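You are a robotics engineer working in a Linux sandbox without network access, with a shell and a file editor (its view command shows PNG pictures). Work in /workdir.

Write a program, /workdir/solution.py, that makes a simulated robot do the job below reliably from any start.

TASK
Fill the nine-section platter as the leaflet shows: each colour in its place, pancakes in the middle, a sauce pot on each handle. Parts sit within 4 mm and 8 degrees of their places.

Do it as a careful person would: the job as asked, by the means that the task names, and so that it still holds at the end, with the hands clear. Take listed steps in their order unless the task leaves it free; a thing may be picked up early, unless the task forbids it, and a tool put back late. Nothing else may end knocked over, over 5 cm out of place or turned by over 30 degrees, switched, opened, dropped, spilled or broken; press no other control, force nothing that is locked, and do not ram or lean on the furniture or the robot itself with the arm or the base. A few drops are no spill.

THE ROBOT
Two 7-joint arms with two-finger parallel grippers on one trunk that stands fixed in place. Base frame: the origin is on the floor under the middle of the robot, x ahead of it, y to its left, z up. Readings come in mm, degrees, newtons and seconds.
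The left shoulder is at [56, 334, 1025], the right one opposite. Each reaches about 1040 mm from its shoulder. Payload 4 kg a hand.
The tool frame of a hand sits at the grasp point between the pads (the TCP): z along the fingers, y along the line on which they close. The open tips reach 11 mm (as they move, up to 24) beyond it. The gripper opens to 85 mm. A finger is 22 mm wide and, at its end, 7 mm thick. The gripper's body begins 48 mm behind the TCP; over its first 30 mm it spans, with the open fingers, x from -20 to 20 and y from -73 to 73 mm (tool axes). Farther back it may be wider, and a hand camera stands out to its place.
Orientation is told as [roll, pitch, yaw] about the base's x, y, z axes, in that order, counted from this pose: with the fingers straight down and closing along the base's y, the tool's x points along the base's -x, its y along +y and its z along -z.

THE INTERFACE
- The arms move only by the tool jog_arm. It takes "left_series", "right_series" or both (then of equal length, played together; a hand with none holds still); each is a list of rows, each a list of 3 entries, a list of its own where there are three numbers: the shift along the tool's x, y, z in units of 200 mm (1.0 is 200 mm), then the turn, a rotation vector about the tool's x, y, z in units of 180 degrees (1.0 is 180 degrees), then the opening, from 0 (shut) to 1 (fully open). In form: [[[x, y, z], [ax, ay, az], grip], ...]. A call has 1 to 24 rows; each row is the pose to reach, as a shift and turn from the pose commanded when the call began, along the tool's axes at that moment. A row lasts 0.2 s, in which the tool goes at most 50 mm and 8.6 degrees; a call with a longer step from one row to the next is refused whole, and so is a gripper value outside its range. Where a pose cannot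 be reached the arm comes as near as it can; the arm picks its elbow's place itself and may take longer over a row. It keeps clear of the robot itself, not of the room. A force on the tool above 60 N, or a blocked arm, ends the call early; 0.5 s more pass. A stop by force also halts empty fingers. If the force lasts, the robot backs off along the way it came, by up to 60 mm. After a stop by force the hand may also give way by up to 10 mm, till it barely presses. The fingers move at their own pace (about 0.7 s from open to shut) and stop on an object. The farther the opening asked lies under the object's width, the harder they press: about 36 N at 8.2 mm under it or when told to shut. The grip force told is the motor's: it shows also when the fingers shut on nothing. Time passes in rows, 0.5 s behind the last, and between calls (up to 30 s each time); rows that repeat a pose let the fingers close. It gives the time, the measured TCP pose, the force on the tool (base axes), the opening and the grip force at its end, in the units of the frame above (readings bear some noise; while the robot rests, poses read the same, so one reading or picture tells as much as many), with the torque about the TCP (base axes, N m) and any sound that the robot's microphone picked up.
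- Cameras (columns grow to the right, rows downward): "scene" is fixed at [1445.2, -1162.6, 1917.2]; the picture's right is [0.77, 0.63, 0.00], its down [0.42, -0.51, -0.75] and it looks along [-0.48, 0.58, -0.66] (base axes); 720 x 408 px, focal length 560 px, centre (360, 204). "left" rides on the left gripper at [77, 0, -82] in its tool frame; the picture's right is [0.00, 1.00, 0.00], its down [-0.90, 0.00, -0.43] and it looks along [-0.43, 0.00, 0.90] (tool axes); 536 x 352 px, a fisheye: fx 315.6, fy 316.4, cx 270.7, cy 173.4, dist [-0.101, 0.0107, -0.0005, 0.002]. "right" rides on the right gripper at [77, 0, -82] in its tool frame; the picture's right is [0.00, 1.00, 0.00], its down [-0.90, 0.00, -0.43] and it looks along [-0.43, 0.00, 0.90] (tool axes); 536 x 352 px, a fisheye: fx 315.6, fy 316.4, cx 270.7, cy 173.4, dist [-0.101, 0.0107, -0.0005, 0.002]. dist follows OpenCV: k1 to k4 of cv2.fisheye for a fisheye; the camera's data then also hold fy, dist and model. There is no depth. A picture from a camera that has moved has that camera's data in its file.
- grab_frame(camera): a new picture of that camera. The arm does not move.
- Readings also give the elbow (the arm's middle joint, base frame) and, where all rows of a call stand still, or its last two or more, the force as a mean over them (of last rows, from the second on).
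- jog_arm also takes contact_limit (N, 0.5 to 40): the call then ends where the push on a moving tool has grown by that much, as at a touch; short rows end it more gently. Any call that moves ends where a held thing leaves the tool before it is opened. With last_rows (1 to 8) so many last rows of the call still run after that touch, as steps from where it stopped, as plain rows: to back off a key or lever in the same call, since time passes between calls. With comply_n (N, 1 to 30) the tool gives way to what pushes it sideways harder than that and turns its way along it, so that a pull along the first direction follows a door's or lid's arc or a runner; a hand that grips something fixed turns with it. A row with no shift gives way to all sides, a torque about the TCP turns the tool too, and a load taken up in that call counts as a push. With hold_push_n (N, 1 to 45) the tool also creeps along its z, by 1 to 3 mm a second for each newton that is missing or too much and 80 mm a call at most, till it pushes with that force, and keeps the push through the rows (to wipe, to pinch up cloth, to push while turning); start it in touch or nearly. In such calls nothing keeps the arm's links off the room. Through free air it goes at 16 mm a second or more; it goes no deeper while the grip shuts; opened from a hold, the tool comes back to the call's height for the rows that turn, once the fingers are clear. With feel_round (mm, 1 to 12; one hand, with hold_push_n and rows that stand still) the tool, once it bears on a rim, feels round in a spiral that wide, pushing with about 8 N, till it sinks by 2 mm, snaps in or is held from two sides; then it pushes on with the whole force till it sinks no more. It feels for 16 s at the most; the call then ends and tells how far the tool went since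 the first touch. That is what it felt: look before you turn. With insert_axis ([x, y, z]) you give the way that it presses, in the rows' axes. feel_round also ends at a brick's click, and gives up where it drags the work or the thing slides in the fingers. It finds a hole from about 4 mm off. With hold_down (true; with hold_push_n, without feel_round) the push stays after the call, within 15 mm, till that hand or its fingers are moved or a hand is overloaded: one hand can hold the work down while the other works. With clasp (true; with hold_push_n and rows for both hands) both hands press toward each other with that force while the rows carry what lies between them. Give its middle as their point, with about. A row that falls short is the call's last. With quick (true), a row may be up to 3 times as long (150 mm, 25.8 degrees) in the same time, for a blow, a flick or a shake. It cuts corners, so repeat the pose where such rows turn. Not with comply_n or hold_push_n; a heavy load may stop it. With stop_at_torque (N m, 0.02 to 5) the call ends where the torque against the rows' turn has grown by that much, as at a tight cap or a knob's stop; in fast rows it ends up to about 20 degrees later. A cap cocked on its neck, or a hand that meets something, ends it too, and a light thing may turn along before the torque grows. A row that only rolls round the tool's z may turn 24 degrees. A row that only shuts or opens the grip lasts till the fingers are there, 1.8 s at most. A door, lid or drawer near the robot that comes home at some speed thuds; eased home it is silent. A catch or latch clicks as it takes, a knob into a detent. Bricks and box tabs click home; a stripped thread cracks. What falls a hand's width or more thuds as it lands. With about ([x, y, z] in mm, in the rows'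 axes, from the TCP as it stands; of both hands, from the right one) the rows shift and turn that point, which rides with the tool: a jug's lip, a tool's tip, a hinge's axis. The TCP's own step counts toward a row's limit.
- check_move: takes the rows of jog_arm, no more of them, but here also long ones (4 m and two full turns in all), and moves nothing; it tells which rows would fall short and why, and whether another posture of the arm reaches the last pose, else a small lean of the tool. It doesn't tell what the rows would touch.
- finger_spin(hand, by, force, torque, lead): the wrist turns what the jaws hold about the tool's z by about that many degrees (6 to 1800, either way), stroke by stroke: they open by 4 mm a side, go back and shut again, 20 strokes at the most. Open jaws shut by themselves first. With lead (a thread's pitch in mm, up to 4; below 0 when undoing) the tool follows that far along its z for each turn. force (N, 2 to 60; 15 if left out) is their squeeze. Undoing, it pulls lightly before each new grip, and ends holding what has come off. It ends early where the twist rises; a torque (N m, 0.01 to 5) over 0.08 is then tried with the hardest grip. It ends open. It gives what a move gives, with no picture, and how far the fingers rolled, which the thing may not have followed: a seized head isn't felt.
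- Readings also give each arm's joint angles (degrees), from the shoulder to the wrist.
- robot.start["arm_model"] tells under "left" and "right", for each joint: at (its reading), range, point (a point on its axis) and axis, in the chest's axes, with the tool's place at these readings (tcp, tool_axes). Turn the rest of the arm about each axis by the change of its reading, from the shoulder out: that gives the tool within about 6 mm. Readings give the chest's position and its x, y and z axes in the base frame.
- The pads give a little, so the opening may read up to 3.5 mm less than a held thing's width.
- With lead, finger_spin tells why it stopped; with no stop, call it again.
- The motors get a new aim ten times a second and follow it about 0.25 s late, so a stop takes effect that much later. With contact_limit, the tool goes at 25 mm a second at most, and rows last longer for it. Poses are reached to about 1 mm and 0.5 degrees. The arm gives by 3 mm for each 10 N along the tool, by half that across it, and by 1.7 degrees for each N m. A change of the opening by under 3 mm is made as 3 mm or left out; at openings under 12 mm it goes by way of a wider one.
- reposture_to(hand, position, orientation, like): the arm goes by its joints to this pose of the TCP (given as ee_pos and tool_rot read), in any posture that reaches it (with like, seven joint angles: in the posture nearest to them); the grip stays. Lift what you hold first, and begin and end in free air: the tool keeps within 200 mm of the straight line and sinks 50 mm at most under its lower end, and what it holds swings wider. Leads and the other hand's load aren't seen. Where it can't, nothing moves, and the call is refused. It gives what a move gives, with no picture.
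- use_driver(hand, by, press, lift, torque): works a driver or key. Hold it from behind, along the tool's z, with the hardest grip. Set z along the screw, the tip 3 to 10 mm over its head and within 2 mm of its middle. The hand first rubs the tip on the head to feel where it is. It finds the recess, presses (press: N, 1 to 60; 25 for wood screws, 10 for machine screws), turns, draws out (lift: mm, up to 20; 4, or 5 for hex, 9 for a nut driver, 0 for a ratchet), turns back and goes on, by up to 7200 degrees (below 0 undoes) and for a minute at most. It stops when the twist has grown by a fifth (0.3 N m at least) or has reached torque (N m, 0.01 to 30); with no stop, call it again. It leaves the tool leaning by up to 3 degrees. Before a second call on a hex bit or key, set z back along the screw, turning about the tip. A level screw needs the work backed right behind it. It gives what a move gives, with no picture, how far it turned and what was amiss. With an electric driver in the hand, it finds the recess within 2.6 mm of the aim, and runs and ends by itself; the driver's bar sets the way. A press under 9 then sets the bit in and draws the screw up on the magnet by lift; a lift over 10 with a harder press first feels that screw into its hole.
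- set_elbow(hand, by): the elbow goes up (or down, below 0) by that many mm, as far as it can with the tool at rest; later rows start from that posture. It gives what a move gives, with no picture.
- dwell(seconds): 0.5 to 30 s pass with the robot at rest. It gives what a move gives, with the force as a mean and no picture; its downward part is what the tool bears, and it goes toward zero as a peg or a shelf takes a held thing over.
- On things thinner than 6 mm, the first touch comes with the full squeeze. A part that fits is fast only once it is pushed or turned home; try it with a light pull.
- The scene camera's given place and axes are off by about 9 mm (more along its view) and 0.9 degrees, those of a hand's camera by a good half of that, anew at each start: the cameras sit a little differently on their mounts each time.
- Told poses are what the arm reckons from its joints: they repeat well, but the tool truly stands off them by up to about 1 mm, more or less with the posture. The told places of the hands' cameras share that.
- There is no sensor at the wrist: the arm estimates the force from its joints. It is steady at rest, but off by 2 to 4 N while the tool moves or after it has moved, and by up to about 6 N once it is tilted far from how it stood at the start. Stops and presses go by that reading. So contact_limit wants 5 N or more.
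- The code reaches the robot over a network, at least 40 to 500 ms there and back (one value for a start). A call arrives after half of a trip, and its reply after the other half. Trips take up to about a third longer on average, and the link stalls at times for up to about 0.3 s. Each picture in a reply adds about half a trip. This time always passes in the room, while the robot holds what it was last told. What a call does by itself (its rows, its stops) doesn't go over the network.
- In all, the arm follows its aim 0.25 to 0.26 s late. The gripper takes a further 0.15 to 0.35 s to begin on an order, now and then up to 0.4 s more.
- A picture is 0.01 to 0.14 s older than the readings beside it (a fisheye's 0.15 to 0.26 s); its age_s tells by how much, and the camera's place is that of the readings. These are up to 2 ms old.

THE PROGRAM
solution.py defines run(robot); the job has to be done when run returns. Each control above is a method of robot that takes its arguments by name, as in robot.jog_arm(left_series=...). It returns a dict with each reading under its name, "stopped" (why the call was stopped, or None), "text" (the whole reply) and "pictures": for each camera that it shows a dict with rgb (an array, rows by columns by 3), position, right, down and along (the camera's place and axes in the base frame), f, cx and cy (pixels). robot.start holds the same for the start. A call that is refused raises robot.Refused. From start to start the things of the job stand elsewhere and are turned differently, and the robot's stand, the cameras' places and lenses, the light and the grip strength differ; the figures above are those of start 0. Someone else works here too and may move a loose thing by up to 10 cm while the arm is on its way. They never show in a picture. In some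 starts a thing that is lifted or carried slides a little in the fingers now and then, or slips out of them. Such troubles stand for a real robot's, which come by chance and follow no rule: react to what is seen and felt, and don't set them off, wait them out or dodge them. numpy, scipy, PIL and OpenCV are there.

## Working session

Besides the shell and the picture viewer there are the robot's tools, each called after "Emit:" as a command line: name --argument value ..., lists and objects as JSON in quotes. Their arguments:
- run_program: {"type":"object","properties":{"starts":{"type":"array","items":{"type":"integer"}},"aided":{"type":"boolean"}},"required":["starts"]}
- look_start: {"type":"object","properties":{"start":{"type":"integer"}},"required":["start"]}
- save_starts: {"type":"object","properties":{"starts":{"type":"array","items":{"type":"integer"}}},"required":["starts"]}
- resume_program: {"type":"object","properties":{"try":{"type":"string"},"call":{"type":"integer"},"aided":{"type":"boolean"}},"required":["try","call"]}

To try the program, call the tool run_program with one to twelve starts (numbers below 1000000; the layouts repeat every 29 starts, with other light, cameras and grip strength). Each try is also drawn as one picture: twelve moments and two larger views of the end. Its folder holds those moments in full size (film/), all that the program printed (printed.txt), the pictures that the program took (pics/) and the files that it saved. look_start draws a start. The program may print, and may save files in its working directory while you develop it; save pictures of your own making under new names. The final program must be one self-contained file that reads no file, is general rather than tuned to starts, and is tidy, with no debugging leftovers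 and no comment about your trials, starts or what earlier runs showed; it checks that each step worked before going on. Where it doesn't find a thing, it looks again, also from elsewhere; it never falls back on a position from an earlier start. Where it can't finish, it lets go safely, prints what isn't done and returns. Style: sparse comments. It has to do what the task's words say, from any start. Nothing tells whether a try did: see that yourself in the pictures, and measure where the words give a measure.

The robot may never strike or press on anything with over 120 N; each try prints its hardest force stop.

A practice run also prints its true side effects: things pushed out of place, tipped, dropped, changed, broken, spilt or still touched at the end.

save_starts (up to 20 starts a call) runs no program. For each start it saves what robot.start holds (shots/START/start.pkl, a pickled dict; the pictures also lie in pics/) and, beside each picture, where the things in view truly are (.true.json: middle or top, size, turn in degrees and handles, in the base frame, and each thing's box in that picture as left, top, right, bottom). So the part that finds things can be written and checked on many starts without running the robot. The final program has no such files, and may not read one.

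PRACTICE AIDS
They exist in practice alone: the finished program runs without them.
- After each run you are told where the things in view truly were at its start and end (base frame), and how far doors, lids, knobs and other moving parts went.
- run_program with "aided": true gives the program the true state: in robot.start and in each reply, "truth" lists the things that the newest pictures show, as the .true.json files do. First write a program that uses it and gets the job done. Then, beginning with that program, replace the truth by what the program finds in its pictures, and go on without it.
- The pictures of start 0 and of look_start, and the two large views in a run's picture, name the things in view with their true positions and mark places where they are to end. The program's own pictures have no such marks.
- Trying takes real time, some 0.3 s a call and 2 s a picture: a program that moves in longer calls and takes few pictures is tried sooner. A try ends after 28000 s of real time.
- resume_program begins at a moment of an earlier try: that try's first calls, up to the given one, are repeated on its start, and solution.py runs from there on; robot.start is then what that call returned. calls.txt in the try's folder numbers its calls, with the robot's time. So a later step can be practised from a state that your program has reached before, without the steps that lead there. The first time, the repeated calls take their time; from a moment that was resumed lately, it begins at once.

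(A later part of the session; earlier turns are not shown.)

```bash
cd /workdir; head -c 29000 dev/p4.py
```

```text
# ---------------------------------------------------------------- what is where

class Scene:
    """What is known of the counter and the things on it. A part whose pose is None has not been found."""

    def __init__(self):
        self.parts, self.platter = make_parts(), make_platter()
        self.ground, self.back = COUNTER_HEIGHT, np.inf
        self.places = self.leaflet = self.counter = None

    def bodies(self, *but):
        names = [b.name for b in but]
        return [b for b in (self.platter, *self.parts.values()) if b.T is not None and b.name not in names]

    def near(self, T, distance, *but):
        return [b for b in self.bodies(*but) if apart(b.T, T) < distance + b.radius]

    def goal(self, part):
        return self.platter.T @ self.places[part.name]

    def is_at(self, part, T):
        error = inv(T) @ part.T
        turn = abs(wrap(yaw_of(error), part.symmetry)) if part.symmetry else 0
        return np.hypot(*error[:2, 3]) < 3.2 and abs(error[2, 3]) < 3.5 and turn < 5.5 and tilt_of(error) < 4.5

    def seated(self, part):
        return part.T is not None and self.is_at(part, self.goal(part))

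    def rides(self, part):
        """Whether the part stands on the platter."""
        return part.T is not None and not part.held and self.platter.distance([part.T[:3, 3] * (1, 1, 0) + (
            0, 0, self.platter.T[2, 3] + 2)])[0] < 0

    def set_platter(self, T):
        if self.platter.T is not None:
            for part in filter(self.rides, self.parts.values()):
                part.T = T @ inv(self.platter.T) @ part.T
        self.platter.T = T

    def room(self, tool, gap, *but):
        """The least distance between the hand and anything else."""
        points = apply(tool, hand_points(round(gap)))
        room = min(points[:, 2].min() - self.ground + 8, self.back - points[:, 0].max())
        for body in self.near(tool, 150, *but):
            low = points[(points[:, 2] < body.top() + 10) & (np.hypot(*(points - body.T[:3, 3]).T[:2]) < body.radius + 12)]
            if len(low):
                room = min(room, body.distance(low).min())
        if self.leaflet is not None and apart(self.leaflet.T, tool) < 450:
            room = min(room, self.leaflet.distance(points).min() - 2)
        return room

    def height_over(self, route, part):
        """How high the foot of a part has to be to pass along a route."""
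        steps = np.vstack([np.linspace(a[:2, 3], b[:2, 3], 30) for a, b in zip(route, route[1:])])
        tops = [b.top() for b in self.bodies(part)
                if np.linalg.norm(steps - b.T[:2, 3], axis=1).min() < b.radius + part.radius + 5]
        return max(tops + [self.ground + 22]) + 14

    def measure(self, body, view, spread, frame=None):
        """Fit a body about where it is thought to be; None unless it shows clearly."""
        fit = Fit(body, [view], self.near(body.T, body.radius + 120, body), spread, frame)
        return fit if fit.quality > QUALITY_LIMIT[body.kind] and fit.count >= min(40, 0.25 * len(body.points)) else None

    def has_colour(self, part, view, slack):
        gaps = colour_gaps(view, part, self.near(part.T, 120, part), self.kin(part))
        return gaps is not None and gaps[part.name] < min(min(gaps.values()) + slack, COLOUR_LIMIT[part.kind])

    def kin(self, body):
        return [b for b in (self.platter, *self.parts.values()) if b.kind == body.kind]

    def confirm(self, part, view, slack=3.0):
        """Update a part that is about where it was thought to be, standing or tilted."""
        fit = self.measure(part, view, [slack, slack, 2.5, 0.4, 0.4, slack])
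        if fit is None or fit.quality < 0.75:
            tilted = self.measure(part, view, [slack, slack, 4, 5, 5, slack])
            if tilted and tilted.quality > (fit.quality if fit else 0.6) + 0.12:
                fit = tilted
        if fit:
            part.settle(fit.T)
        return fit is not None

    def confirm_seated(self, part, view):
        goal = self.goal(part)
        fit = self.measure(part.at(goal), view, [1.5, 1.5, 1.5, 0.4, 0.4, 1.5])
        seated = fit and self.is_at(part.at(fit.T), goal) and self.has_colour(part.at(fit.T), view, 0.2)
        if seated:
            part.T = fit.T
        return bool(seated)

    def confirm_platter(self, view, slack=2.0):
        fit = self.measure(self.platter, view, [slack, slack, 1.5, 0.15, 0.15, 0.5 * slack])
        if fit:
            self.set_platter(levelled(fit.T))
        return fit is not None

    def find_platter(self, views):
        riders = [p for p in self.parts.values() if self.platter.T is not None and self.rides(p)]
        found = sightings(views, [self.platter], self.bodies(self.platter, *riders), self.ground)
        if found:
            T = levelled(max(found, key=lambda s: s.quality).T)
            if self.platter.T is not None and abs(wrap(yaw_of(T) - yaw_of(self.platter.T))) > 90:
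                T = T @ pose(yaw=180)
            self.set_platter(T)
        return bool(found)

    def find(self, parts, views):
        """Search the views for parts; gives those that were not found."""
        missing = list(parts)
        for kind in ('wedge', 'centre', 'pot', 'stack'):
            wanted = [p for p in parts if p.kind == kind]
            if not wanted:
                continue
            known = self.bodies(*missing)
            found = [s for s in sightings(views, self.kin(wanted[0]), known, self.ground + 3)
                     if all(apart(s.T, b.T) > 30 for b in known if b is not self.platter)]
            cost = np.array([[s.gaps[p.name] + 1 - s.quality for s in found] for p in wanted]).reshape(len(wanted), -1)
            for i, k in zip(*linear_sum_assignment(np.minimum(cost, 0.9))):
                gaps = found[k].gaps
                if cost[i, k] < 0.9 and gaps[wanted[i].name] < min(gaps.values()) + 0.08:
                    wanted[i].T = found[k].T
                    missing.remove(wanted[i])
        self.back = max([b.T[0, 3] + 105 for b in self.bodies()] + [self.back if self.back < np.inf else 0])
        return missing

    def find_near(self, part, views):
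        """Search views of one place for a part that may lie tilted or on top of others."""
        others = self.near(part.T, 200, part)

        def possible(T, sunk):
            points = apply(T, np.vstack([part.points, (0, 0, part.height / 2)]))
            depths = [-np.percentile(b.distance(points), 3) for b in others]
            return max(depths + [self.ground - points[:, 2].min()]) < sunk

        rough = []
        for view, rise in itertools.product(views, (4, 16, 28, 40)):
            starts = [T for T in proposals(view, part, self.ground + rise, 14)
                      if apart(T, part.T) < 140 and self.has_colour(part.at(T), view, 0.15)]
            rough += [Fit(part.at(T), [view], others, [4, 4, 6, 11, 11, 6]) for T in starts[:2]]
        rough = sorted((fit for fit in rough if possible(fit.T, 9)), key=lambda fit: -fit.quality)
        starts = [fit.T for fit in rough[:7]] + [self.goal(part)] * int(apart(part.T, self.goal(part)) < 30)
        fits = [Fit(part.at(T), views, others, [2.5, 2.5, 4, 4, 4, 3]) for T in starts]
        fits = [fit for fit in fits if fit.count > 0.4 * len(part.points) and possible(fit.T, 3.5)]
        best = max(fits, key=lambda fit: fit.quality, default=None)
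        if best is None or best.quality < QUALITY_LIMIT[part.kind] - 0.08:
            return False
        part.settle(best.T)
        return True

    def taken(self, *but):
        """The counter's map with the loose things where they are now."""
        taken = self.counter.taken.copy()
        for body in self.bodies(*but):
            taken |= self.counter.footprint(body, body.T, 2) > 0
        return taken

    def free_spots(self, part):
        """Points on the bare counter with room for a hand, those near the part and the platter first."""
        room = cv2.distanceTransform((~self.taken(part)).astype(np.uint8), cv2.DIST_L2, 5) * Counter.CELL
        i, j = (np.array(np.nonzero(room[::12, ::12] > 62)) * 12)
        spots = np.c_[self.counter.xs[i], self.counter.ys[j], np.full(len(i), self.ground)]
        way = sum(np.linalg.norm(spots - b.T[:3, 3], axis=1) for b in (part, self.platter))
        return spots[np.argsort(way)]

    def platter_routes(self):
        """Shifts of the platter over the bare counter, the cost of each, and a function that gives a route."""
        counter, T, n = self.counter, self.platter.T, 61
        taken = self.taken(self.platter, *filter(self.rides, self.parts.values())).astype(np.float32)
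        i, j = np.rint((T[:2, 3] - (counter.xs[0], counter.ys[0])) / counter.CELL).astype(int)
        overlap = 0
        for margin, weight in ((3, 0.5), (16, 0.01)):
            shape = np.pad(counter.footprint(self.platter, T, margin), 90)[i:i + 181, j:j + 181].astype(np.float32)
            overlap = overlap + weight * np.pad(cv2.filter2D(taken, -1, shape), 150, constant_values=1e4)
        toll = 1 + np.maximum(overlap[i:i + 301:5, j:j + 301:5].ravel(), 0)
        cells = np.stack(np.unravel_index(np.arange(n * n), (n, n)), 1) - n // 2
        a, b = cKDTree(cells).query_pairs(2.3, output_type='ndarray').T
        length = 10 * np.linalg.norm(cells[a] - cells[b], axis=1)
        graph = csr_matrix((length * (toll[a] + toll[b]) / 2, (a, b)), (n * n, n * n))
        cost, before = dijkstra(graph, False, n * n // 2, return_predecessors=True)

        def route(k):
            chain = [k]
            while before[chain[-1]] >= 0:
                chain.append(before[chain[-1]])
            return cv2.approxPolyDP(10 * cells[chain[::-1]].astype(np.float32), 5, False)[1:, 0]

        return 10.0 * cells, cost, route


# ---------------------------------------------------------------- the job

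class Job:
    HOVER, TRIES = 65.0, 9
    SURVEY = {'right': [(680, -270), (665, -80), (520, -90)], 'left': [(520, 210), (665, 110), (690, 320), (670, 520)]}
    # A wedge drops between its neighbours from farther out, where there is more room, and then passes the rim.
    WAY_IN = {'wedge': [(5, 0, 39), (5, 0, 23), (-1.2, 0, 23), (-1.2, 0, -0.6)], 'centre': [(0, 0, 39), (0, 0, -0.8)],
              'stack': [(0, 0, 20), (0, 0, 0)], 'pot': [(0, 0, 15), (0, 0, -0.8)]}

    def __init__(self, robot):
        self.right, self.left = self.arms = Arm(robot, 'right'), Arm(robot, 'left')
        self.scene, self.home, self.slid = Scene(), None, False
        self.tries, self.failures, self.awkward = collections.Counter(), collections.Counter(), set()

    # ---- getting about

    def route(self, arm, start, end):
        """Poses that lead from start to end, round the leaflet if need be."""
        def turned(T, p):
            return arm.eased(hand_pose(p, yaw_of(T @ DOWN), yaw_and_lean(T @ DOWN)[1]))

        middle = (start[:3, 3] + end[:3, 3]) / 2
        routes = [[end]]
        for p in (middle, middle + (-60, 90, 0), (470, middle[1], middle[2]), middle + (-60, -90, 0)):
            routes.append([turned(start, p), turned(end, p), end])
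        least = min(10, *(self.scene.room(T, arm.opening, *self.scene.bodies()) - 1.5 for T in (start, end)))
        rooms = []
        for route in routes:
            poses = [T for a, b in zip([start] + route, route) for T in arm.path(a, b, 25)]
            if all(arm.can_turn(T) for T in route[:-1]):
                rooms.append((min(self.scene.room(T, arm.opening, *self.scene.bodies()) for T in poses), route))
                if rooms[-1][0] >= least:
                    return route
        room, route = max(rooms, key=lambda option: option[0])
        if room < 0:
            raise Trouble('there is no free way for the hand')
        return route

    def travel(self, arm, target):
        """Take an empty hand to a pose above everything."""
        for other in self.arms:
            if other is not arm and other.off(other.rest) > 20:
                other.move(*self.route(other, other.tool, other.rest))
        arm.lift_elbow()
        arm.move(*self.route(arm, arm.tool, target))

    def rise(self, arm):
        """Up and away from what the fingers are round."""
        height = max(self.scene.ground + 110 - arm.tool[2, 3], 0)
        if height > 5:
            arm.move(arm.eased(raised(arm.tool, min(height, 22))), arm.eased(raised(arm.tool, height)))

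    def nearest_arm(self, T):
        return min(self.arms, key=lambda arm: np.linalg.norm(T[:2, 3] - arm.shoulder[:2]))

    def views_of(self, T, arm=None, height=170, twists=(180, 90, 270)):
        """Pictures from above a place, each with the hand turned another way."""
        arm = arm or self.nearest_arm(T)
        out = T[:3, 3] - arm.shoulder
        azimuth, distance = np.degrees(np.arctan2(out[1], out[0])), np.clip(np.hypot(*out[:2]), 380, 660)
        p = arm.shoulder * (1, 1, 0) + distance * heading(azimuth) + (0, 0, self.scene.ground + height)
        arm.opening = 85.0
        for twist in twists:
            poses = (arm.eased(hand_pose(p + by, azimuth + twist)) for by in ((0, 0, 0), (-30, 50, 0), (-90, 90, 0)))
            tool = next((tool for tool in poses if self.scene.room(tool, 85) > 8), None)
            if tool is not None:
                self.travel(arm, tool)
                yield arm.look()

    # ---- looking round

    def read_leaflet(self):
        for arm, y in ((self.right, -650), (self.right, -480), (self.right, -790), (self.right, -250),
                       (self.left, 150), (self.left, 420), (self.left, 680)):
            self.travel(arm, hand_pose((425, y, self.scene.ground + 285), 0 if arm.can_turn(
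                hand_pose((425, y, 0), 0)) else 30, (0, -45, 0)))
            leaflet = Leaflet(arm.look(), self.scene.ground)
            self.scene.places = leaflet.layout() if leaflet.quality > 0.75 else None
            if self.scene.places:
                self.scene.leaflet = leaflet.obstacle()
                return leaflet.view
        raise Trouble('the leaflet could not be read')

    def sweep(self, yaw, shift=0):
        views = []
        for arm in self.arms:
            arm.opening = 85.0
            for x, y in self.SURVEY[arm.side]:
                tool = hand_pose((x + shift, y, self.scene.ground + 190), yaw)
                if self.scene.room(tool, 85) > 8:
                    self.travel(arm, tool)
                    views.append(arm.look())
        return views

    def tune(self, arm):
        """Calibrate an arm's camera over the platter; gives the pictures."""
        for height in (130, 170):
            views = list(self.views_of(self.scene.platter.T, arm, height, (270, 180, 90)))
            T = calibrate(arm, views, self.scene.platter)
            if T is not None:
                self.scene.set_platter(T)
                arm.tuned_afar = apart(views[0].tool, T) > 60
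                return views
            self.scene.find_platter(views)
        raise Trouble(f'the {arm.side} camera could not be calibrated')

    def survey(self):
        scene = self.scene
        leaflet_view = self.read_leaflet()
        views = []
        for yaw, shift in ((180, 0), (120, -40), (240, -80)):
            views += self.sweep(yaw, shift)
            for arm in self.arms:
                arm.white = np.median([view.background() for view in views if view.arm is arm], 0)
            if scene.find_platter(views):
                break
        else:
            raise Trouble('the platter was not found')
        views += self.tune(self.left) + self.tune(self.right)
        self.home, scene.ground = scene.platter.T, scene.platter.T[2, 3]
        scene.leaflet = Leaflet(leaflet_view, scene.ground).obstacle()
        scene.counter = Counter(views, scene.ground, scene.platter)
        missing = scene.find(list(scene.parts.values()), views)
        for yaw, shift in ((240, -20), (120, -60)):
            if missing:
                missing = scene.find(missing, self.sweep(yaw, shift))

    def search(self, part):
        """Look for a part round where it was, then all over the counter."""
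        scene = self.scene
        for twists in ((180, 90, 270), (135, 225, 60)) if part.T is not None else ():
            if scene.find_near(part, list(self.views_of(part.T, twists=twists))):
                return
        for yaw, shift in ((180, 0), (120, -70), (240, -30)):
            if not scene.find([part], self.sweep(yaw, shift)):
                return
        part.T = None
        self.tries[part.name] += 4
        raise Trouble(f'{part.name}: not found')

    def search_platter(self):
        scene = self.scene
        for view in self.views_of(scene.platter.T, height=190):
            if scene.confirm_platter(view) or (scene.find_platter([view]) and scene.confirm_platter(view)):
                return
        if not scene.find_platter(self.sweep(180)):
            raise Trouble('the platter was not found')

    def inspect(self):
        """Measure every part on the platter anew."""
        scene = self.scene
        self.search_platter()
        unseen = list(filter(scene.rides, scene.parts.values()))
        for view in self.views_of(scene.platter.T, height=150, twists=(180, 90, 270, 135)):
            if scene.confirm_platter(view):
                unseen = [part for part in unseen if not scene.confirm_seated(part, view)]
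            if not unseen:
                break
        for part in filter(scene.seated, unseen):
            self.search(part)

    # ---- planning

    def stance(self, arm, part, grasp, poses, gap, seat=False):
        """The cost of holding the part at the best of `poses`, and that pose. To seat it, the hand can't lean."""
        options = []
        for T in poses:
            tool = T @ grasp.T
            spare = arm.spare(raised(tool, 48)) if seat else min(arm.spare(tool) + 12, arm.spare(raised(tool, 70)) + 28)
            if spare > 0 and arm.can_turn(tool):
                options.append((0.3 * max(0, 40 - spare) + ((arm.twist(tool) - 180) / 90) ** 4, T))
        best = (np.inf, None)
        for strain, T in sorted(options, key=lambda option: option[0]):
            if strain < best[0]:
                tool = arm.eased(T @ grasp.T)
                room = min(self.scene.room(raised(tool, dz), gap, part) for dz in (0, self.HOVER))
                if room > (0 if seat else 1.2) and strain + 2 * max(0, 7 - room) < best[0]:
                    best = (strain + 2 * max(0, 7 - room), T)
        return best

    def holds(self, part, poses, seat=False):
        """(cost, arm, grasp, pose) for each way to hold the part at one of `poses`, the best first."""
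        found = []
        for arm, grasp in itertools.product(self.arms, grasps(part)):
            if grasp.exact or not seat:
                cost, T = self.stance(arm, part, grasp, poses, grasp.loose if seat else grasp.wide, seat)
                if T is not None:
                    found.append((cost + grasp.cost + 2.5 * self.failures[arm, grasp], arm, grasp, T))
        return sorted(found, key=lambda hold: hold[0])

    def spot_for(self, part, arm, grasp, endings):
        """A pose on the bare counter that the grasp can bring the part to, and one of `endings` take it from."""
        for spot in self.scene.free_spots(part)[:150]:
            for yaw in range(0, 360, 30):
                T = pose(spot, yaw)
                if (abs(arm.twist(T @ grasp.T) - 180) < 130 and self.stance(arm, part, grasp, [T], grasp.wide, True)[0] < 8
                        and (not endings or any(self.stance(a, part, g, equivalents(part, T), g.wide)[0] < 8
                                                for _, a, g, _ in endings[:4]))):
                    return T
        return None

    def plan(self, part):
        """Arm, grasp, the part's pose, and its place in the platter's frame or else a spot to take it anew from."""
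        picks = self.holds(part, equivalents(part, part.T))
        endings = self.holds(part, equivalents(part, self.scene.goal(part)), seat=True)
        direct = [(a + b, arm, grasp, start, end) for a, arm, grasp, start in picks
                  for b, other, same, end in endings if other is arm and same is grasp]
        if direct:
            _, arm, grasp, start, end = min(direct, key=lambda option: option[0])
            return arm, grasp, start, inv(self.scene.platter.T) @ end, None
        for _, arm, grasp, start in picks[:6] if endings else ():
            spot = self.spot_for(part, arm, grasp, endings)
            if spot is not None:
                return arm, grasp, start, None, spot
        raise Trouble(f'{part.name}: no way to take it to its place')

    # ---- handling parts

    def take(self, arm, part, grasp):
        """Grip a part; False if it has to be planned anew."""
        scene, planned = self.scene, part.T
        arm.opening = grasp.wide
        self.travel(arm, arm.eased(raised(planned @ grasp.T, self.HOVER)))
        view = arm.look()
        if scene.confirm(part, view):
            for other in scene.near(part.T, 70, part, scene.platter):
                if not scene.rides(other) and view.shows(other) and not scene.confirm(other, view):
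                    scene.find([other], [view])
        else:
            if scene.rides(part):
                self.search_platter()
            if scene.find([part], [view]):
                self.search(part)
            if apart(planned, part.T) > 4 or abs(planned[2, 3] - part.T[2, 3]) > 4:
                return False
            arm.opening = grasp.wide
            self.travel(arm, arm.eased(raised(planned @ grasp.T, self.HOVER)))
        tool = arm.eased(part.T @ grasp.T, 3)
        if apart(planned, part.T) > 15 or scene.room(tool, grasp.wide, part) < 0.5:
            return False
        arm.move(arm.eased(shifted(tool, 28 * part.T[:3, 2])))
        if arm.feel(tool) > 2.5:
            raise Trouble(f'{part.name}: the fingers met something')
        if not scene.confirm(part, arm.look(), 1.5):
            raise Trouble(f'{part.name}: not between the fingers')
        tool = arm.eased(part.T @ grasp.T, 3)
        if arm.off(tool) > 1.5:
            arm.feel(tool)
        arm.grip(grasp.shut)
        if part.kind == 'stack':
            arm.call('dwell', seconds=1.5)
        if abs(arm.gap - grasp.width) > 4.5 or not arm.holds():
            raise Trouble(f'{part.name}: the grip missed')
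        part.held, part.grip = True, inv(part.T) @ arm.tool
        return True

    def carry(self, arm, part, grasp, to):
        """Bring a held part above a pose and measure how it sits in the fingers; gives the picture."""
        scene, end = self.scene, to @ part.grip
        try:
            low = shifted(end, (0, 0, arm.tool[2, 3] - end[2, 3]))
            route = self.route(arm, raised(arm.tool, 45), raised(low, 45))
            foot = scene.height_over([arm.tool] + route, part)
            up = arm.eased(raised(arm.tool, max(0, foot - 2 * part.T[2, 3] + part.top() - part.height)))
            if arm.off(up) > 4 and arm.feel(up, force=15) > 4:
                raise Trouble(f'{part.name}: it did not come up')
            arm.move(*self.route(arm, arm.tool, arm.eased(raised(end, foot - to[2, 3]))))
        finally:
            part.T = arm.tool @ inv(part.grip)
        view, model = arm.look(), make_stack(arm.gap).at(part.T) if part.kind == 'stack' else part
        fits = [scene.measure(model, view, spread, arm.tool)
                for spread in ([1.5, 0.7, 1.5, 0.7, 0.7, 0.9], [3.5, 1.0, 5, 1, 6, 1.5])]
        fit = fits[1] if fits[1] and (not fits[0] or fits[1].quality > fits[0].quality + 0.06) else fits[0]
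        fit = fit or scene.measure(model, view, [6, 1.5, 9, 2, 15, 3], arm.tool)
        if fit is None or not (arm.holds() or fit.quality > 0.7):
            raise Trouble(f'{part.name}: it is not in the fingers as it was')
        part.T, part.grip = fit.T, inv(fit.T) @ arm.tool
        return view

    def let_go(self, arm, part, grasp):
        part.T, part.held = arm.tool @ inv(part.grip), False
        arm.grip(max(grasp.loose, arm.gap + 6))
        self.rise(arm)

    def set_down(self, arm, part, grasp, spot):
        self.carry(arm, part, grasp, spot)
        arm.move(arm.eased(raised(spot @ part.grip, 10)))
        arm.feel(arm.eased(raised(spot @ part.grip, 0 if part.kind == 'stack' else -3)), force=6)
        self.let_go(arm, part, grasp)
        part.T = pose((*part.T[:2, 3], spot[2, 3]), yaw_of(part.T))

    def sight_platter(self, arm, view):
        """Measure the platter from where the hand is, or else from higher up."""
        scene = self.scene
        for higher in (0, 70):
            if higher:
                arm.move(arm.eased(raised(arm.tool, higher), 12))
                view = arm.look()
            if scene.confirm_platter(view) or (scene.find_platter([view]) and scene.confirm_platter(view)):
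                return
        raise Trouble('the platter is not where it was')

    def insert(self, arm, part, grasp, place):
        """Lower a held part into its place on the platter."""
        scene, way = self.scene, [pose(offset) for offset in self.WAY_IN[part.kind]]
        for _ in range(4):
            above = scene.platter.T @ place @ way[0]
            if arm.spare(above @ part.grip) < -4 or not arm.can_turn(above @ part.grip):
                raise Trouble(f'{part.name}: its place is out of reach')
            self.sight_platter(arm, self.carry(arm, part, grasp, above))
            part.T, goal = arm.tool @ inv(part.grip), scene.platter.T @ place
            if apart(goal @ way[0], above) > 6:
                continue
            if scene.room(goal @ part.grip, grasp.loose, part) < -1.5:
                raise Trouble(f'{part.name}: it sits askew in the fingers')
            tools = [goal @ offset @ part.grip for offset in way]
            arm.move(tools[0])
            if arm.feel(*tools[1:], step=3.5) < 5.5:
                if part.kind == 'wedge':
                    arm.feel(shifted(arm.aim, 2.0 * goal[:3, 0]))
                self.let_go(arm, part, grasp)
                part.T = pose((*part.T[:2, 3], goal[2, 3]), yaw_of(part.T))
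                view = arm.look()
                if not (scene.confirm_platter(view) and scene.confirm(part, view, 1.5)):
                    self.inspect()
                return
            part.T = arm.tool @ inv(part.grip)
        raise Trouble(f'{part.name}: it did not go in')

    def transfer(self, part):
        """Take a part one step on: to its place, or to where it can be gripped better."""
        scene = self.scene
        if self.tries[part.name] % 4 == 0:
            scene.find([other for other in scene.parts.values() if not scene.rides(other)], self.sweep(180))
        if part.T is None:
            self.search(part)
        self.fetch_platter()
        arm, grasp, part.T, place, spot = self.plan(part)
        if spot is not None and part not in self.awkward:
            self.awkward.add(part)
            return
        try:
            if self.take(arm, part, grasp):
                if spot is None:
                    self.insert(arm, part, grasp, place)
                else:
                    self.set_down(arm, part, grasp, spot)
        except Trouble:
            self.failures[arm, grasp] += 1
            self.recover(arm, part, grasp)
            raise

    def recover(self, arm, part, grasp):
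        """Put down what the hand still holds, free the hand and look for what it lost."""
        scene, lost = self.scene, False
        try:
            if part.held and arm.holds():
                part.T = arm.tool @ inv(part.grip)
                spot = self.spot_for(part, arm, grasp, [])
                if spot is not None:
                    self.set_down(arm, part, grasp, spot)
        except Trouble as trouble:
            print(trouble)
        if part.held:
            if arm.holds():
                arm.feel(raised(arm.tool, scene.ground - 3 - (arm.tool @ inv(part.grip))[2, 3]), force=6)
            part.T, part.held, lost = arm.tool @ inv(part.grip), False, True
        arm.grip(max(arm.opening, grasp.loose))
        self.rise(arm)
        try:
            if apart(arm.tool, scene.platter.T) < 210:
                self.search_platter()
        finally:
            if lost:
                self.search(part)

    # ---- sliding the platter

    def fetch_platter(self):
        """Slide the platter to where the arms reach the empty places, if they don't as it stands."""
        scene = self.scene
        empty = not any(map(scene.rides, scene.parts.values()))
        todo = [part for part in scene.parts.values() if part.T is not None and not scene.seated(part)]

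        def bother(T, shifts, margin):
            total = np.zeros(len(shifts))
            for part in todo:
                tool = T @ scene.places[part.name] @ pose((0, 0, part.height + 56)) @ DOWN
                spare = {arm: arm.REACH - np.linalg.norm(arm.stretch(tool) + np.c_[shifts, 0 * shifts[:, 0]], axis=1)
                         + (40 if part.kind == 'pot' else 0) for a
```

```bash
cd /workdir; tail -c +28800 dev/p4.py; cat dev/dbg.py; cat dev/h.py; cat dev/u9.py; cat dev/u8.py; cat dev/s.sh; cat dev/ed.py; cat dev/chk.py
```

```text
ht + 56)) @ DOWN
                spare = {arm: arm.REACH - np.linalg.norm(arm.stretch(tool) + np.c_[shifts, 0 * shifts[:, 0]], axis=1)
                         + (40 if part.kind == 'pot' else 0) for arm in self.arms}
                total += 150 * (spare[self.nearest_arm(part.T)] < margin) + 3000 * (np.maximum(*spare.values()) < margin)
            return total

        turns = [scene.platter.T @ pose(yaw=yaw) for yaw in (0, 180)[:1 + empty]]
        here = [bother(T, np.zeros((1, 2)), 5)[0] for T in turns]
        scene.platter.T = turns[np.argmin(here)]
        if min(here) < (1 if empty else 400):
            return
        shifts, cost, route = scene.platter_routes()
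        totals = np.array([cost + bother(T, shifts, 18) for T in turns])
        turn, k = np.unravel_index(totals.argmin(), totals.shape)
        if totals.min() < min(here) and shifts[k].any():
            scene.platter.T = turns[turn]
            self.slide_platter([shifted(turns[turn], (*by, 0)) for by in route(k)])
            for arm in self.arms:
                if arm.tuned_afar and empty:
                    self.tune(arm)

    def return_platter(self):
        scene = self.scene
        shifts, cost, route = scene.platter_routes()
        k = np.argmin(cost + 6 * np.linalg.norm(scene.platter.T[:2, 3] + shifts - self.home[:2, 3], axis=1))
        yaw = yaw_of(scene.platter.T) + wrap(yaw_of(self.home) - yaw_of(scene.platter.T), 180)
        if shifts[k].any():
            self.slide_platter([pose(scene.platter.T[:3, 3] + (*by, 0), yaw) for by in route(k)])

    def slide_platter(self, route):
        """Grip a handle by its edges and slide the platter through some poses."""
        scene, start, options = self.scene, self.scene.platter.T, []
        for arm, end, yaw, lean in itertools.product(self.arms, (0, 180), (0, 180), (0, 8, -8)):
            grip = (pose(yaw=end) @ pose((130, 0, 1.0 + 0.12 * abs(lean)), yaw) @ pose(turn=(0, lean, 0)) @ DOWN
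                    @ pose((0, 0, -finger_tip(60))))
            tools = [T @ grip for T in [start] + route]
            spare = min(arm.spare(tool) for tool in tools)
            if spare > 3 and all(arm.can_turn(tool) and abs(arm.twist(tool) - arm.twist(tools[0])) < 90 for tool in tools):
                room = min(scene.room(raised(tool, 10), 72, *filter(scene.rides, scene.parts.values()), scene.platter)
                           for tool in tools)
                options.append((abs(lean) + 0.3 * max(0, 40 - spare) + 3 * max(0, 10 - room)
                                + ((arm.twist(tools[0]) - 180) / 90) ** 4, arm, grip))
        if not options:
            raise Trouble('no handle of the platter is within reach')
        _, arm, grip = min(options, key=lambda option: option[0])
        arm.opening = 72.0
        self.travel(arm, arm.eased(raised(start @ grip, 95)))
        if not scene.confirm_platter(arm.look(), 3):
            self.search_platter()
            raise Trouble('the platter was not where it had been')
        try:
            arm.move(arm.eased(raised(scene.platter.T @ grip, 25)))
            if arm.feel(scene.platter.T @ grip) > 3:
                raise Trouble('the fingers met something beside the handle')
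            arm.grip(48)
            if not 50 < arm.gap < 63:
                raise Trouble('the grip missed the handle')
            self.slid, grip = True, inv(scene.platter.T) @ arm.tool
            for T in route:
                short = arm.feel(raised(T @ grip, 0.6), force=18)
                scene.set_platter(pose((*(arm.tool @ inv(grip))[:2, 3], start[2, 3]), yaw_of(arm.tool @ inv(grip))))
                if short > 8:
                    raise Trouble('the platter met something')
        finally:
            arm.grip(72)
            self.rise(arm)
            if not scene.confirm_platter(arm.look(), 5):
                self.search_platter()

    # ---- all of it

    def next_part(self):
        """The colours first, the nearest of them ahead, then the middle, then the sauces."""
        scene = self.scene
        for kind in ('wedge', 'centre', 'stack', 'pot'):
            waiting = [part for part in scene.parts.values()
                       if part.kind == kind and not scene.seated(part) and self.tries[part.name] < self.TRIES]
            if waiting and (kind != 'stack' or scene.seated(scene.parts[CENTRE])):
                return min(waiting, key=lambda part: (np.inf,) if part.T is None else (
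                    part in self.awkward, self.nearest_arm(part.T) is self.left, apart(part.T, scene.platter.T)))
        return None

    def astray(self):
        T = self.scene.platter.T
        return self.slid and (apart(T, self.home) > 25 or abs(wrap(yaw_of(T) - yaw_of(self.home), 180)) > 12)

    def fill(self):
        checked = True
        while True:
            part = self.next_part()
            try:
                if not checked and (part is None or part.kind == 'centre'):
                    checked = True
                    self.inspect()
                elif part is not None:
                    self.tries[part.name] += 1
                    checked = False
                    self.transfer(part)
                elif self.astray() and self.tries['platter'] < 4:
                    self.tries['platter'] += 1
                    checked = False
                    self.return_platter()
                else:
                    return
            except Trouble as trouble:
                print(trouble)

    def finish(self):
        for arm in self.arms:
            try:
                self.rise(arm)
                arm.opening = 85.0
                arm.move(*self.route(arm, arm.tool, arm.rest))
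            except Trouble as trouble:
                print(trouble)
        scene = self.scene
        undone = [name for name, part in scene.parts.items() if scene.places is None or not scene.seated(part)]
        if undone:
            print('Not in place:', ', '.join(undone))
        if self.astray():
            print('The platter is not back where it stood.')
        if not undone:
            print('The platter is filled.')


def run(robot):
    job = Job(robot)
    try:
        for arm in job.arms:
            arm.unfold()
        job.survey()
        job.fill()
    except Trouble as trouble:
        print(trouble)
    job.finish()


# ======== development logging (not part of the final program)
import pickle as _pk, time as _time, traceback as _tb
np.set_printoptions(precision=1, suppress=True, linewidth=200)
_LOG = {'views': [], 'fits': []}; _F = open('trace.txt', 'w'); _N = [0, 0.0]
def _t(*a): print('%3d %5.0f' % tuple(_N), *a, file=_F, flush=True)
def _p(T): return 'None' if T is None else '(%.1f %.1f %.1f|%.1f t%.1f)' % (*T[:3, 3], yaw_of(T), tilt_of(T))
def _wrap(cls, name, after=None, before=None):
    f = getattr(cls, name)
    def g(self, *a, **k):
        if before: before(self, *a, **k)
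        r = f(self, *a, **k)
        if after: after(r, self, *a, **k)
        return r
    setattr(cls, name, g)
_read = Arm.read
def _r(self, reply): _read(self, reply); self.force = reply[self.side + '_ft_force']; _N[1] = reply['time_s']; self.text = reply.get('text', '')
Arm.read = _r
def _call(r, self, control, **k):
    _N[0] += 1
    snd = [l for l in self.text.split('\n') if 'sound' in l.lower()]
    _t('   ', self.side[0], control[:3], k.get('contact_limit', ''), _p(self.tool @ DOWN), 'gap', self.gap, self.squeeze, 'F', self.force, 'j3', self.joints[2], 'j7', self.joints[6], (r or '').replace('the commanded pose','')[:95], *snd)
_wrap(Arm, 'call', _call)
def _look(v, self):
    _N[0] += 1; v.n = _N[0]; _t('    look', self.side[0], v.n)
    _LOG['views'].append(dict(n=v.n, side=self.side, tool=v.tool, gap=v.gap, focal=v.focal, centre=v.centre, lens=v.lens))
_wrap(Arm, 'look', _look)
_fit = Fit.__init__; _LAST = [None]
def _f(self, *a, **k): _fit(self, *a, **k); _LAST[0] = self
Fit.__init__ = _f
def _meas(r, self, body, view, spread, frame=None):
    f = _LAST[0]; d = inv(body.T) @ f.T
    _t('      fit', body.name, 'HELD' if body.held else '', 'OK' if r else 'FAIL', 'q%.2f n%d' % (f.quality, f.count), 'd', d[:3, 3], rotvec(d), _p(f.T))
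    _LOG['fits'].append(dict(n=view.n, name=body.name, T0=body.T, T=f.T, spread=spread, frame=frame, q=f.quality, count=f.count, ok=bool(r), held=body.held, mount=view.arm.mount, white=view.arm.white, others={b.name: b.T for b in self.bodies(body)}))
_wrap(Scene, 'measure', _meas)
_wrap(Scene, 'find', lambda r, s, parts, views: parts and _t('  find', [(p.name, _p(p.T)) for p in parts if p not in r], 'MISSING', [p.name for p in r]))
_wrap(Scene, 'find_near', lambda r, s, part, views: _t('  find_near', part.name, r, _p(part.T)), lambda s, part, views: _LOG.setdefault('near', []).append(dict(name=part.name, T=part.T, ns=[v.n for v in views], ground=s.ground, places=s.places, others={b.name: b.T for b in s.bodies(part)})))
_wrap(Scene, 'find_platter', lambda r, s, views: _t('  find_platter', r, _p(s.platter.T)))
_wrap(Job, 'tune', lambda r, s, arm: (_LOG.__setitem__(arm.side, (arm.mount, arm.white)), _t('  tuned', arm.side, arm.mount[:3, 3] - CAMERA_MOUNT[:3, 3], rotvec(arm.mount @ inv(CAMERA_MOUNT)), _p(s.scene.platter.T))))
_wrap(Job, 'plan', lambda r, s, part: _t('PLAN', part.name, r[0].side, 'exact' if r[1].exact else 'rough', _p(r[1].T @ DOWN), 'from', _p(r[2]), 'spot', _p(r[4]), 'cpu %.0f' % _time.process_time()))
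_wrap(Job, 'slide_platter', None, lambda s, route: _t('SLIDE', _p(s.scene.platter.T), [_p(T) for T in route]))
for _n in ('inspect', 'search', 'search_platter', 'recover', 'set_down'):
    _wrap(Job, _n, None, lambda s, *a, _n=_n: _t(_n.upper()))
def _err(s, part):
    if part.T is None: return 'None'
    e = inv(s.scene.goal(part)) @ part.T
    return '%s %s %.1f' % (part.name[:9], e[:3, 3], wrap(yaw_of(e), part.symmetry) if part.symmetry else 0)
_wrap(Job, 'insert', lambda r, s, arm, part, *a: _t('PLACED', _err(s, part), s.scene.seated(part)))
_wrap(Job, 'inspect', lambda r, s: _t('INSPECTED', [_err(s, p) for p in s.scene.parts.values() if s.scene.rides(p)]))
def _tr(self, *a): Exception.__init__(self, *a); _t('TROUBLE', *a)
Trouble.__init__ = _tr
_run = run
def run(robot):
    try: _run(robot)
    except Exception: _t(_tb.format_exc()); print(_tb.format_exc())
    finally: _t('END cpu %.0f' % _time.process_time()); _pk.dump(_LOG, open('log.pkl', 'wb'))
import os
os.environ['OMP_NUM_THREADS']='1'; os.environ['OPENBLAS_NUM_THREADS']='1'
exec(''.join(open('/workdir/dev/%s.py'%n).read() for n in ('p1','p2','p3','p4','rl')))
exec(open('/workdir/dev/h.py').read())
ims=[]
for p in sys.argv[1:]:
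    R=Run(p)
    for n in list(R.v)[:3 if '302' in p else 1]:
        v=R.view(n); v.arm.mount=CAMERA_MOUNT
        L=Leaflet(v,850); print(p,n,'q %.2f'%L.quality,L.T[:3,3],L.layout() is not None)
        im=v.rgb[...,::-1].astype(np.uint8).copy()
        for q in v.project(apply(L.T,L.border(0))): cv2.circle(im,tuple(np.round(q).astype(int)),1,(0,255,0),-1)
        ims.append(im)
grid(ims,3,'/workdir/v/a.png')
# list / replay find_near cases
exec(open('/workdir/dev/h.py').read())
def cases(pats):
    for p in pats:
        R=Run(p)
        for c in R.log.get('near',[]): yield R,c
def scene_of(R,c):
    s=Scene(); s.ground=c['ground']; s.places=c['places']
    for k,T in c['others'].items(): (s.platter if k=='platter' else s.parts[k]).T=T
    s.parts[c['name']].T=c['T']; return s
if __name__=='__main__':
    ims=[]
    for a in sys.argv[1:]:
        r,n=a.split(':'); n=int(n)
        R,c=[(R,c) for R,c in cases([r]) if n in c['ns']][0]
        for k in c['ns'][:3]:
            v=R.view(k); uv=v.project((c['T'][:3,3]*(1,1,0)+(0,0,880))[None])[0]
            im=(255*(v.rgb[...,::-1]/255)**0.75).astype(np.uint8)
            im=cv2.resize(cv2.getRectSubPix(im,(220,220),(float(uv[0]),float(uv[1]))),None,fx=1.2,fy=1.2,interpolation=cv2.INTER_CUBIC)
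            cv2.putText(im,'%s %d'%(c['name'][:8],k),(5,20),0,0.6,(255,255,0),2); ims.append(im)
    grid(ims,6,'/workdir/v/a.png')
#!/bin/sh
# summary of runs
for p in "$@"; do for d in /workdir/runs/$p*; do echo "== $d"; grep -E "PLAN|PLACED|TROUBLE|SLIDE|left the tool|END|Error|SEARCH$" $d/trace.txt | sed -E 's/ (exact|rough) \([^|]*\|/ \1 (/; s/ spot None cpu [0-9]*//; s/ +/ /g' | cut -c1-150; done; done
def sub(f,a,b):
    f='/workdir/dev/'+f+'.py'; s=open(f).read(); assert s.count(a)==1,(f,a,s.count(a)); open(f,'w').write(s.replace(a,b))
def cut(f,a,b,new):
    f='/workdir/dev/'+f+'.py'; s=open(f).read(); assert s.count(a)==1,(f,a,s.count(a)); i=s.index(a); j=s.index(b,i+len(a)); open(f,'w').write(s[:i]+new+s[j:])
# usage: python3 dev/chk.py < lines "x y yaw; cucumber x y z yaw; ..." pasted from the report
import sys,re,numpy as np
A={'carrot':0,'red cabbage':45,'cucumber':90,'egg yolk':135,'beef':180,'egg white':225,'red pepper':270,'mushroom':315}
for line in sys.stdin:
    if 'platter' not in line: continue
    T={m[0].strip():np.array(list(map(float,m[1:]))) for m in re.findall(r'([a-z\- ]+?) middle \[([-\d.]+), ([-\d.]+), ([-\d.]+)\], turned ([-\d.]+)',line)}
    P=T['lacquer platter']; best=None
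    for flip in (0,180):
        out=[]
        def e(n,r,a,z,yaw=None,per=360):
            t=T[n]; ang=np.radians(P[3]+flip+a); d=np.hypot(*(t[:2]-P[:2]-r*np.array([np.cos(ang),np.sin(ang)])))
            y=0 if yaw is None else (t[3]-P[3]-flip-a-yaw+per/2)%per-per/2
            out.append((d,abs(t[2]-z),abs(y),n))
        for n,a in A.items(): e(n+' dish',58.5,a,872,-90)
        e('eight-sided dish',0,0,878,0,45); e('pancake stack',0,0,898); e('soy sauce pot',121.5,0,869); e('mustard pot',121.5,180,869)
        if best is None or max(out)[0]<max(best)[0]: best=out
    print(line[:12].split()[0],'max xy %.1f (%s) z %.0f yaw %.0f'%(max(best)[0],max(best)[3],max(o[1] for o in best),max(o[2] for o in best)),'OK' if max(best)[0]<4 and max(o[1] for o in best)<3 and max(o[2] for o in best)<8 else 'BAD')
```

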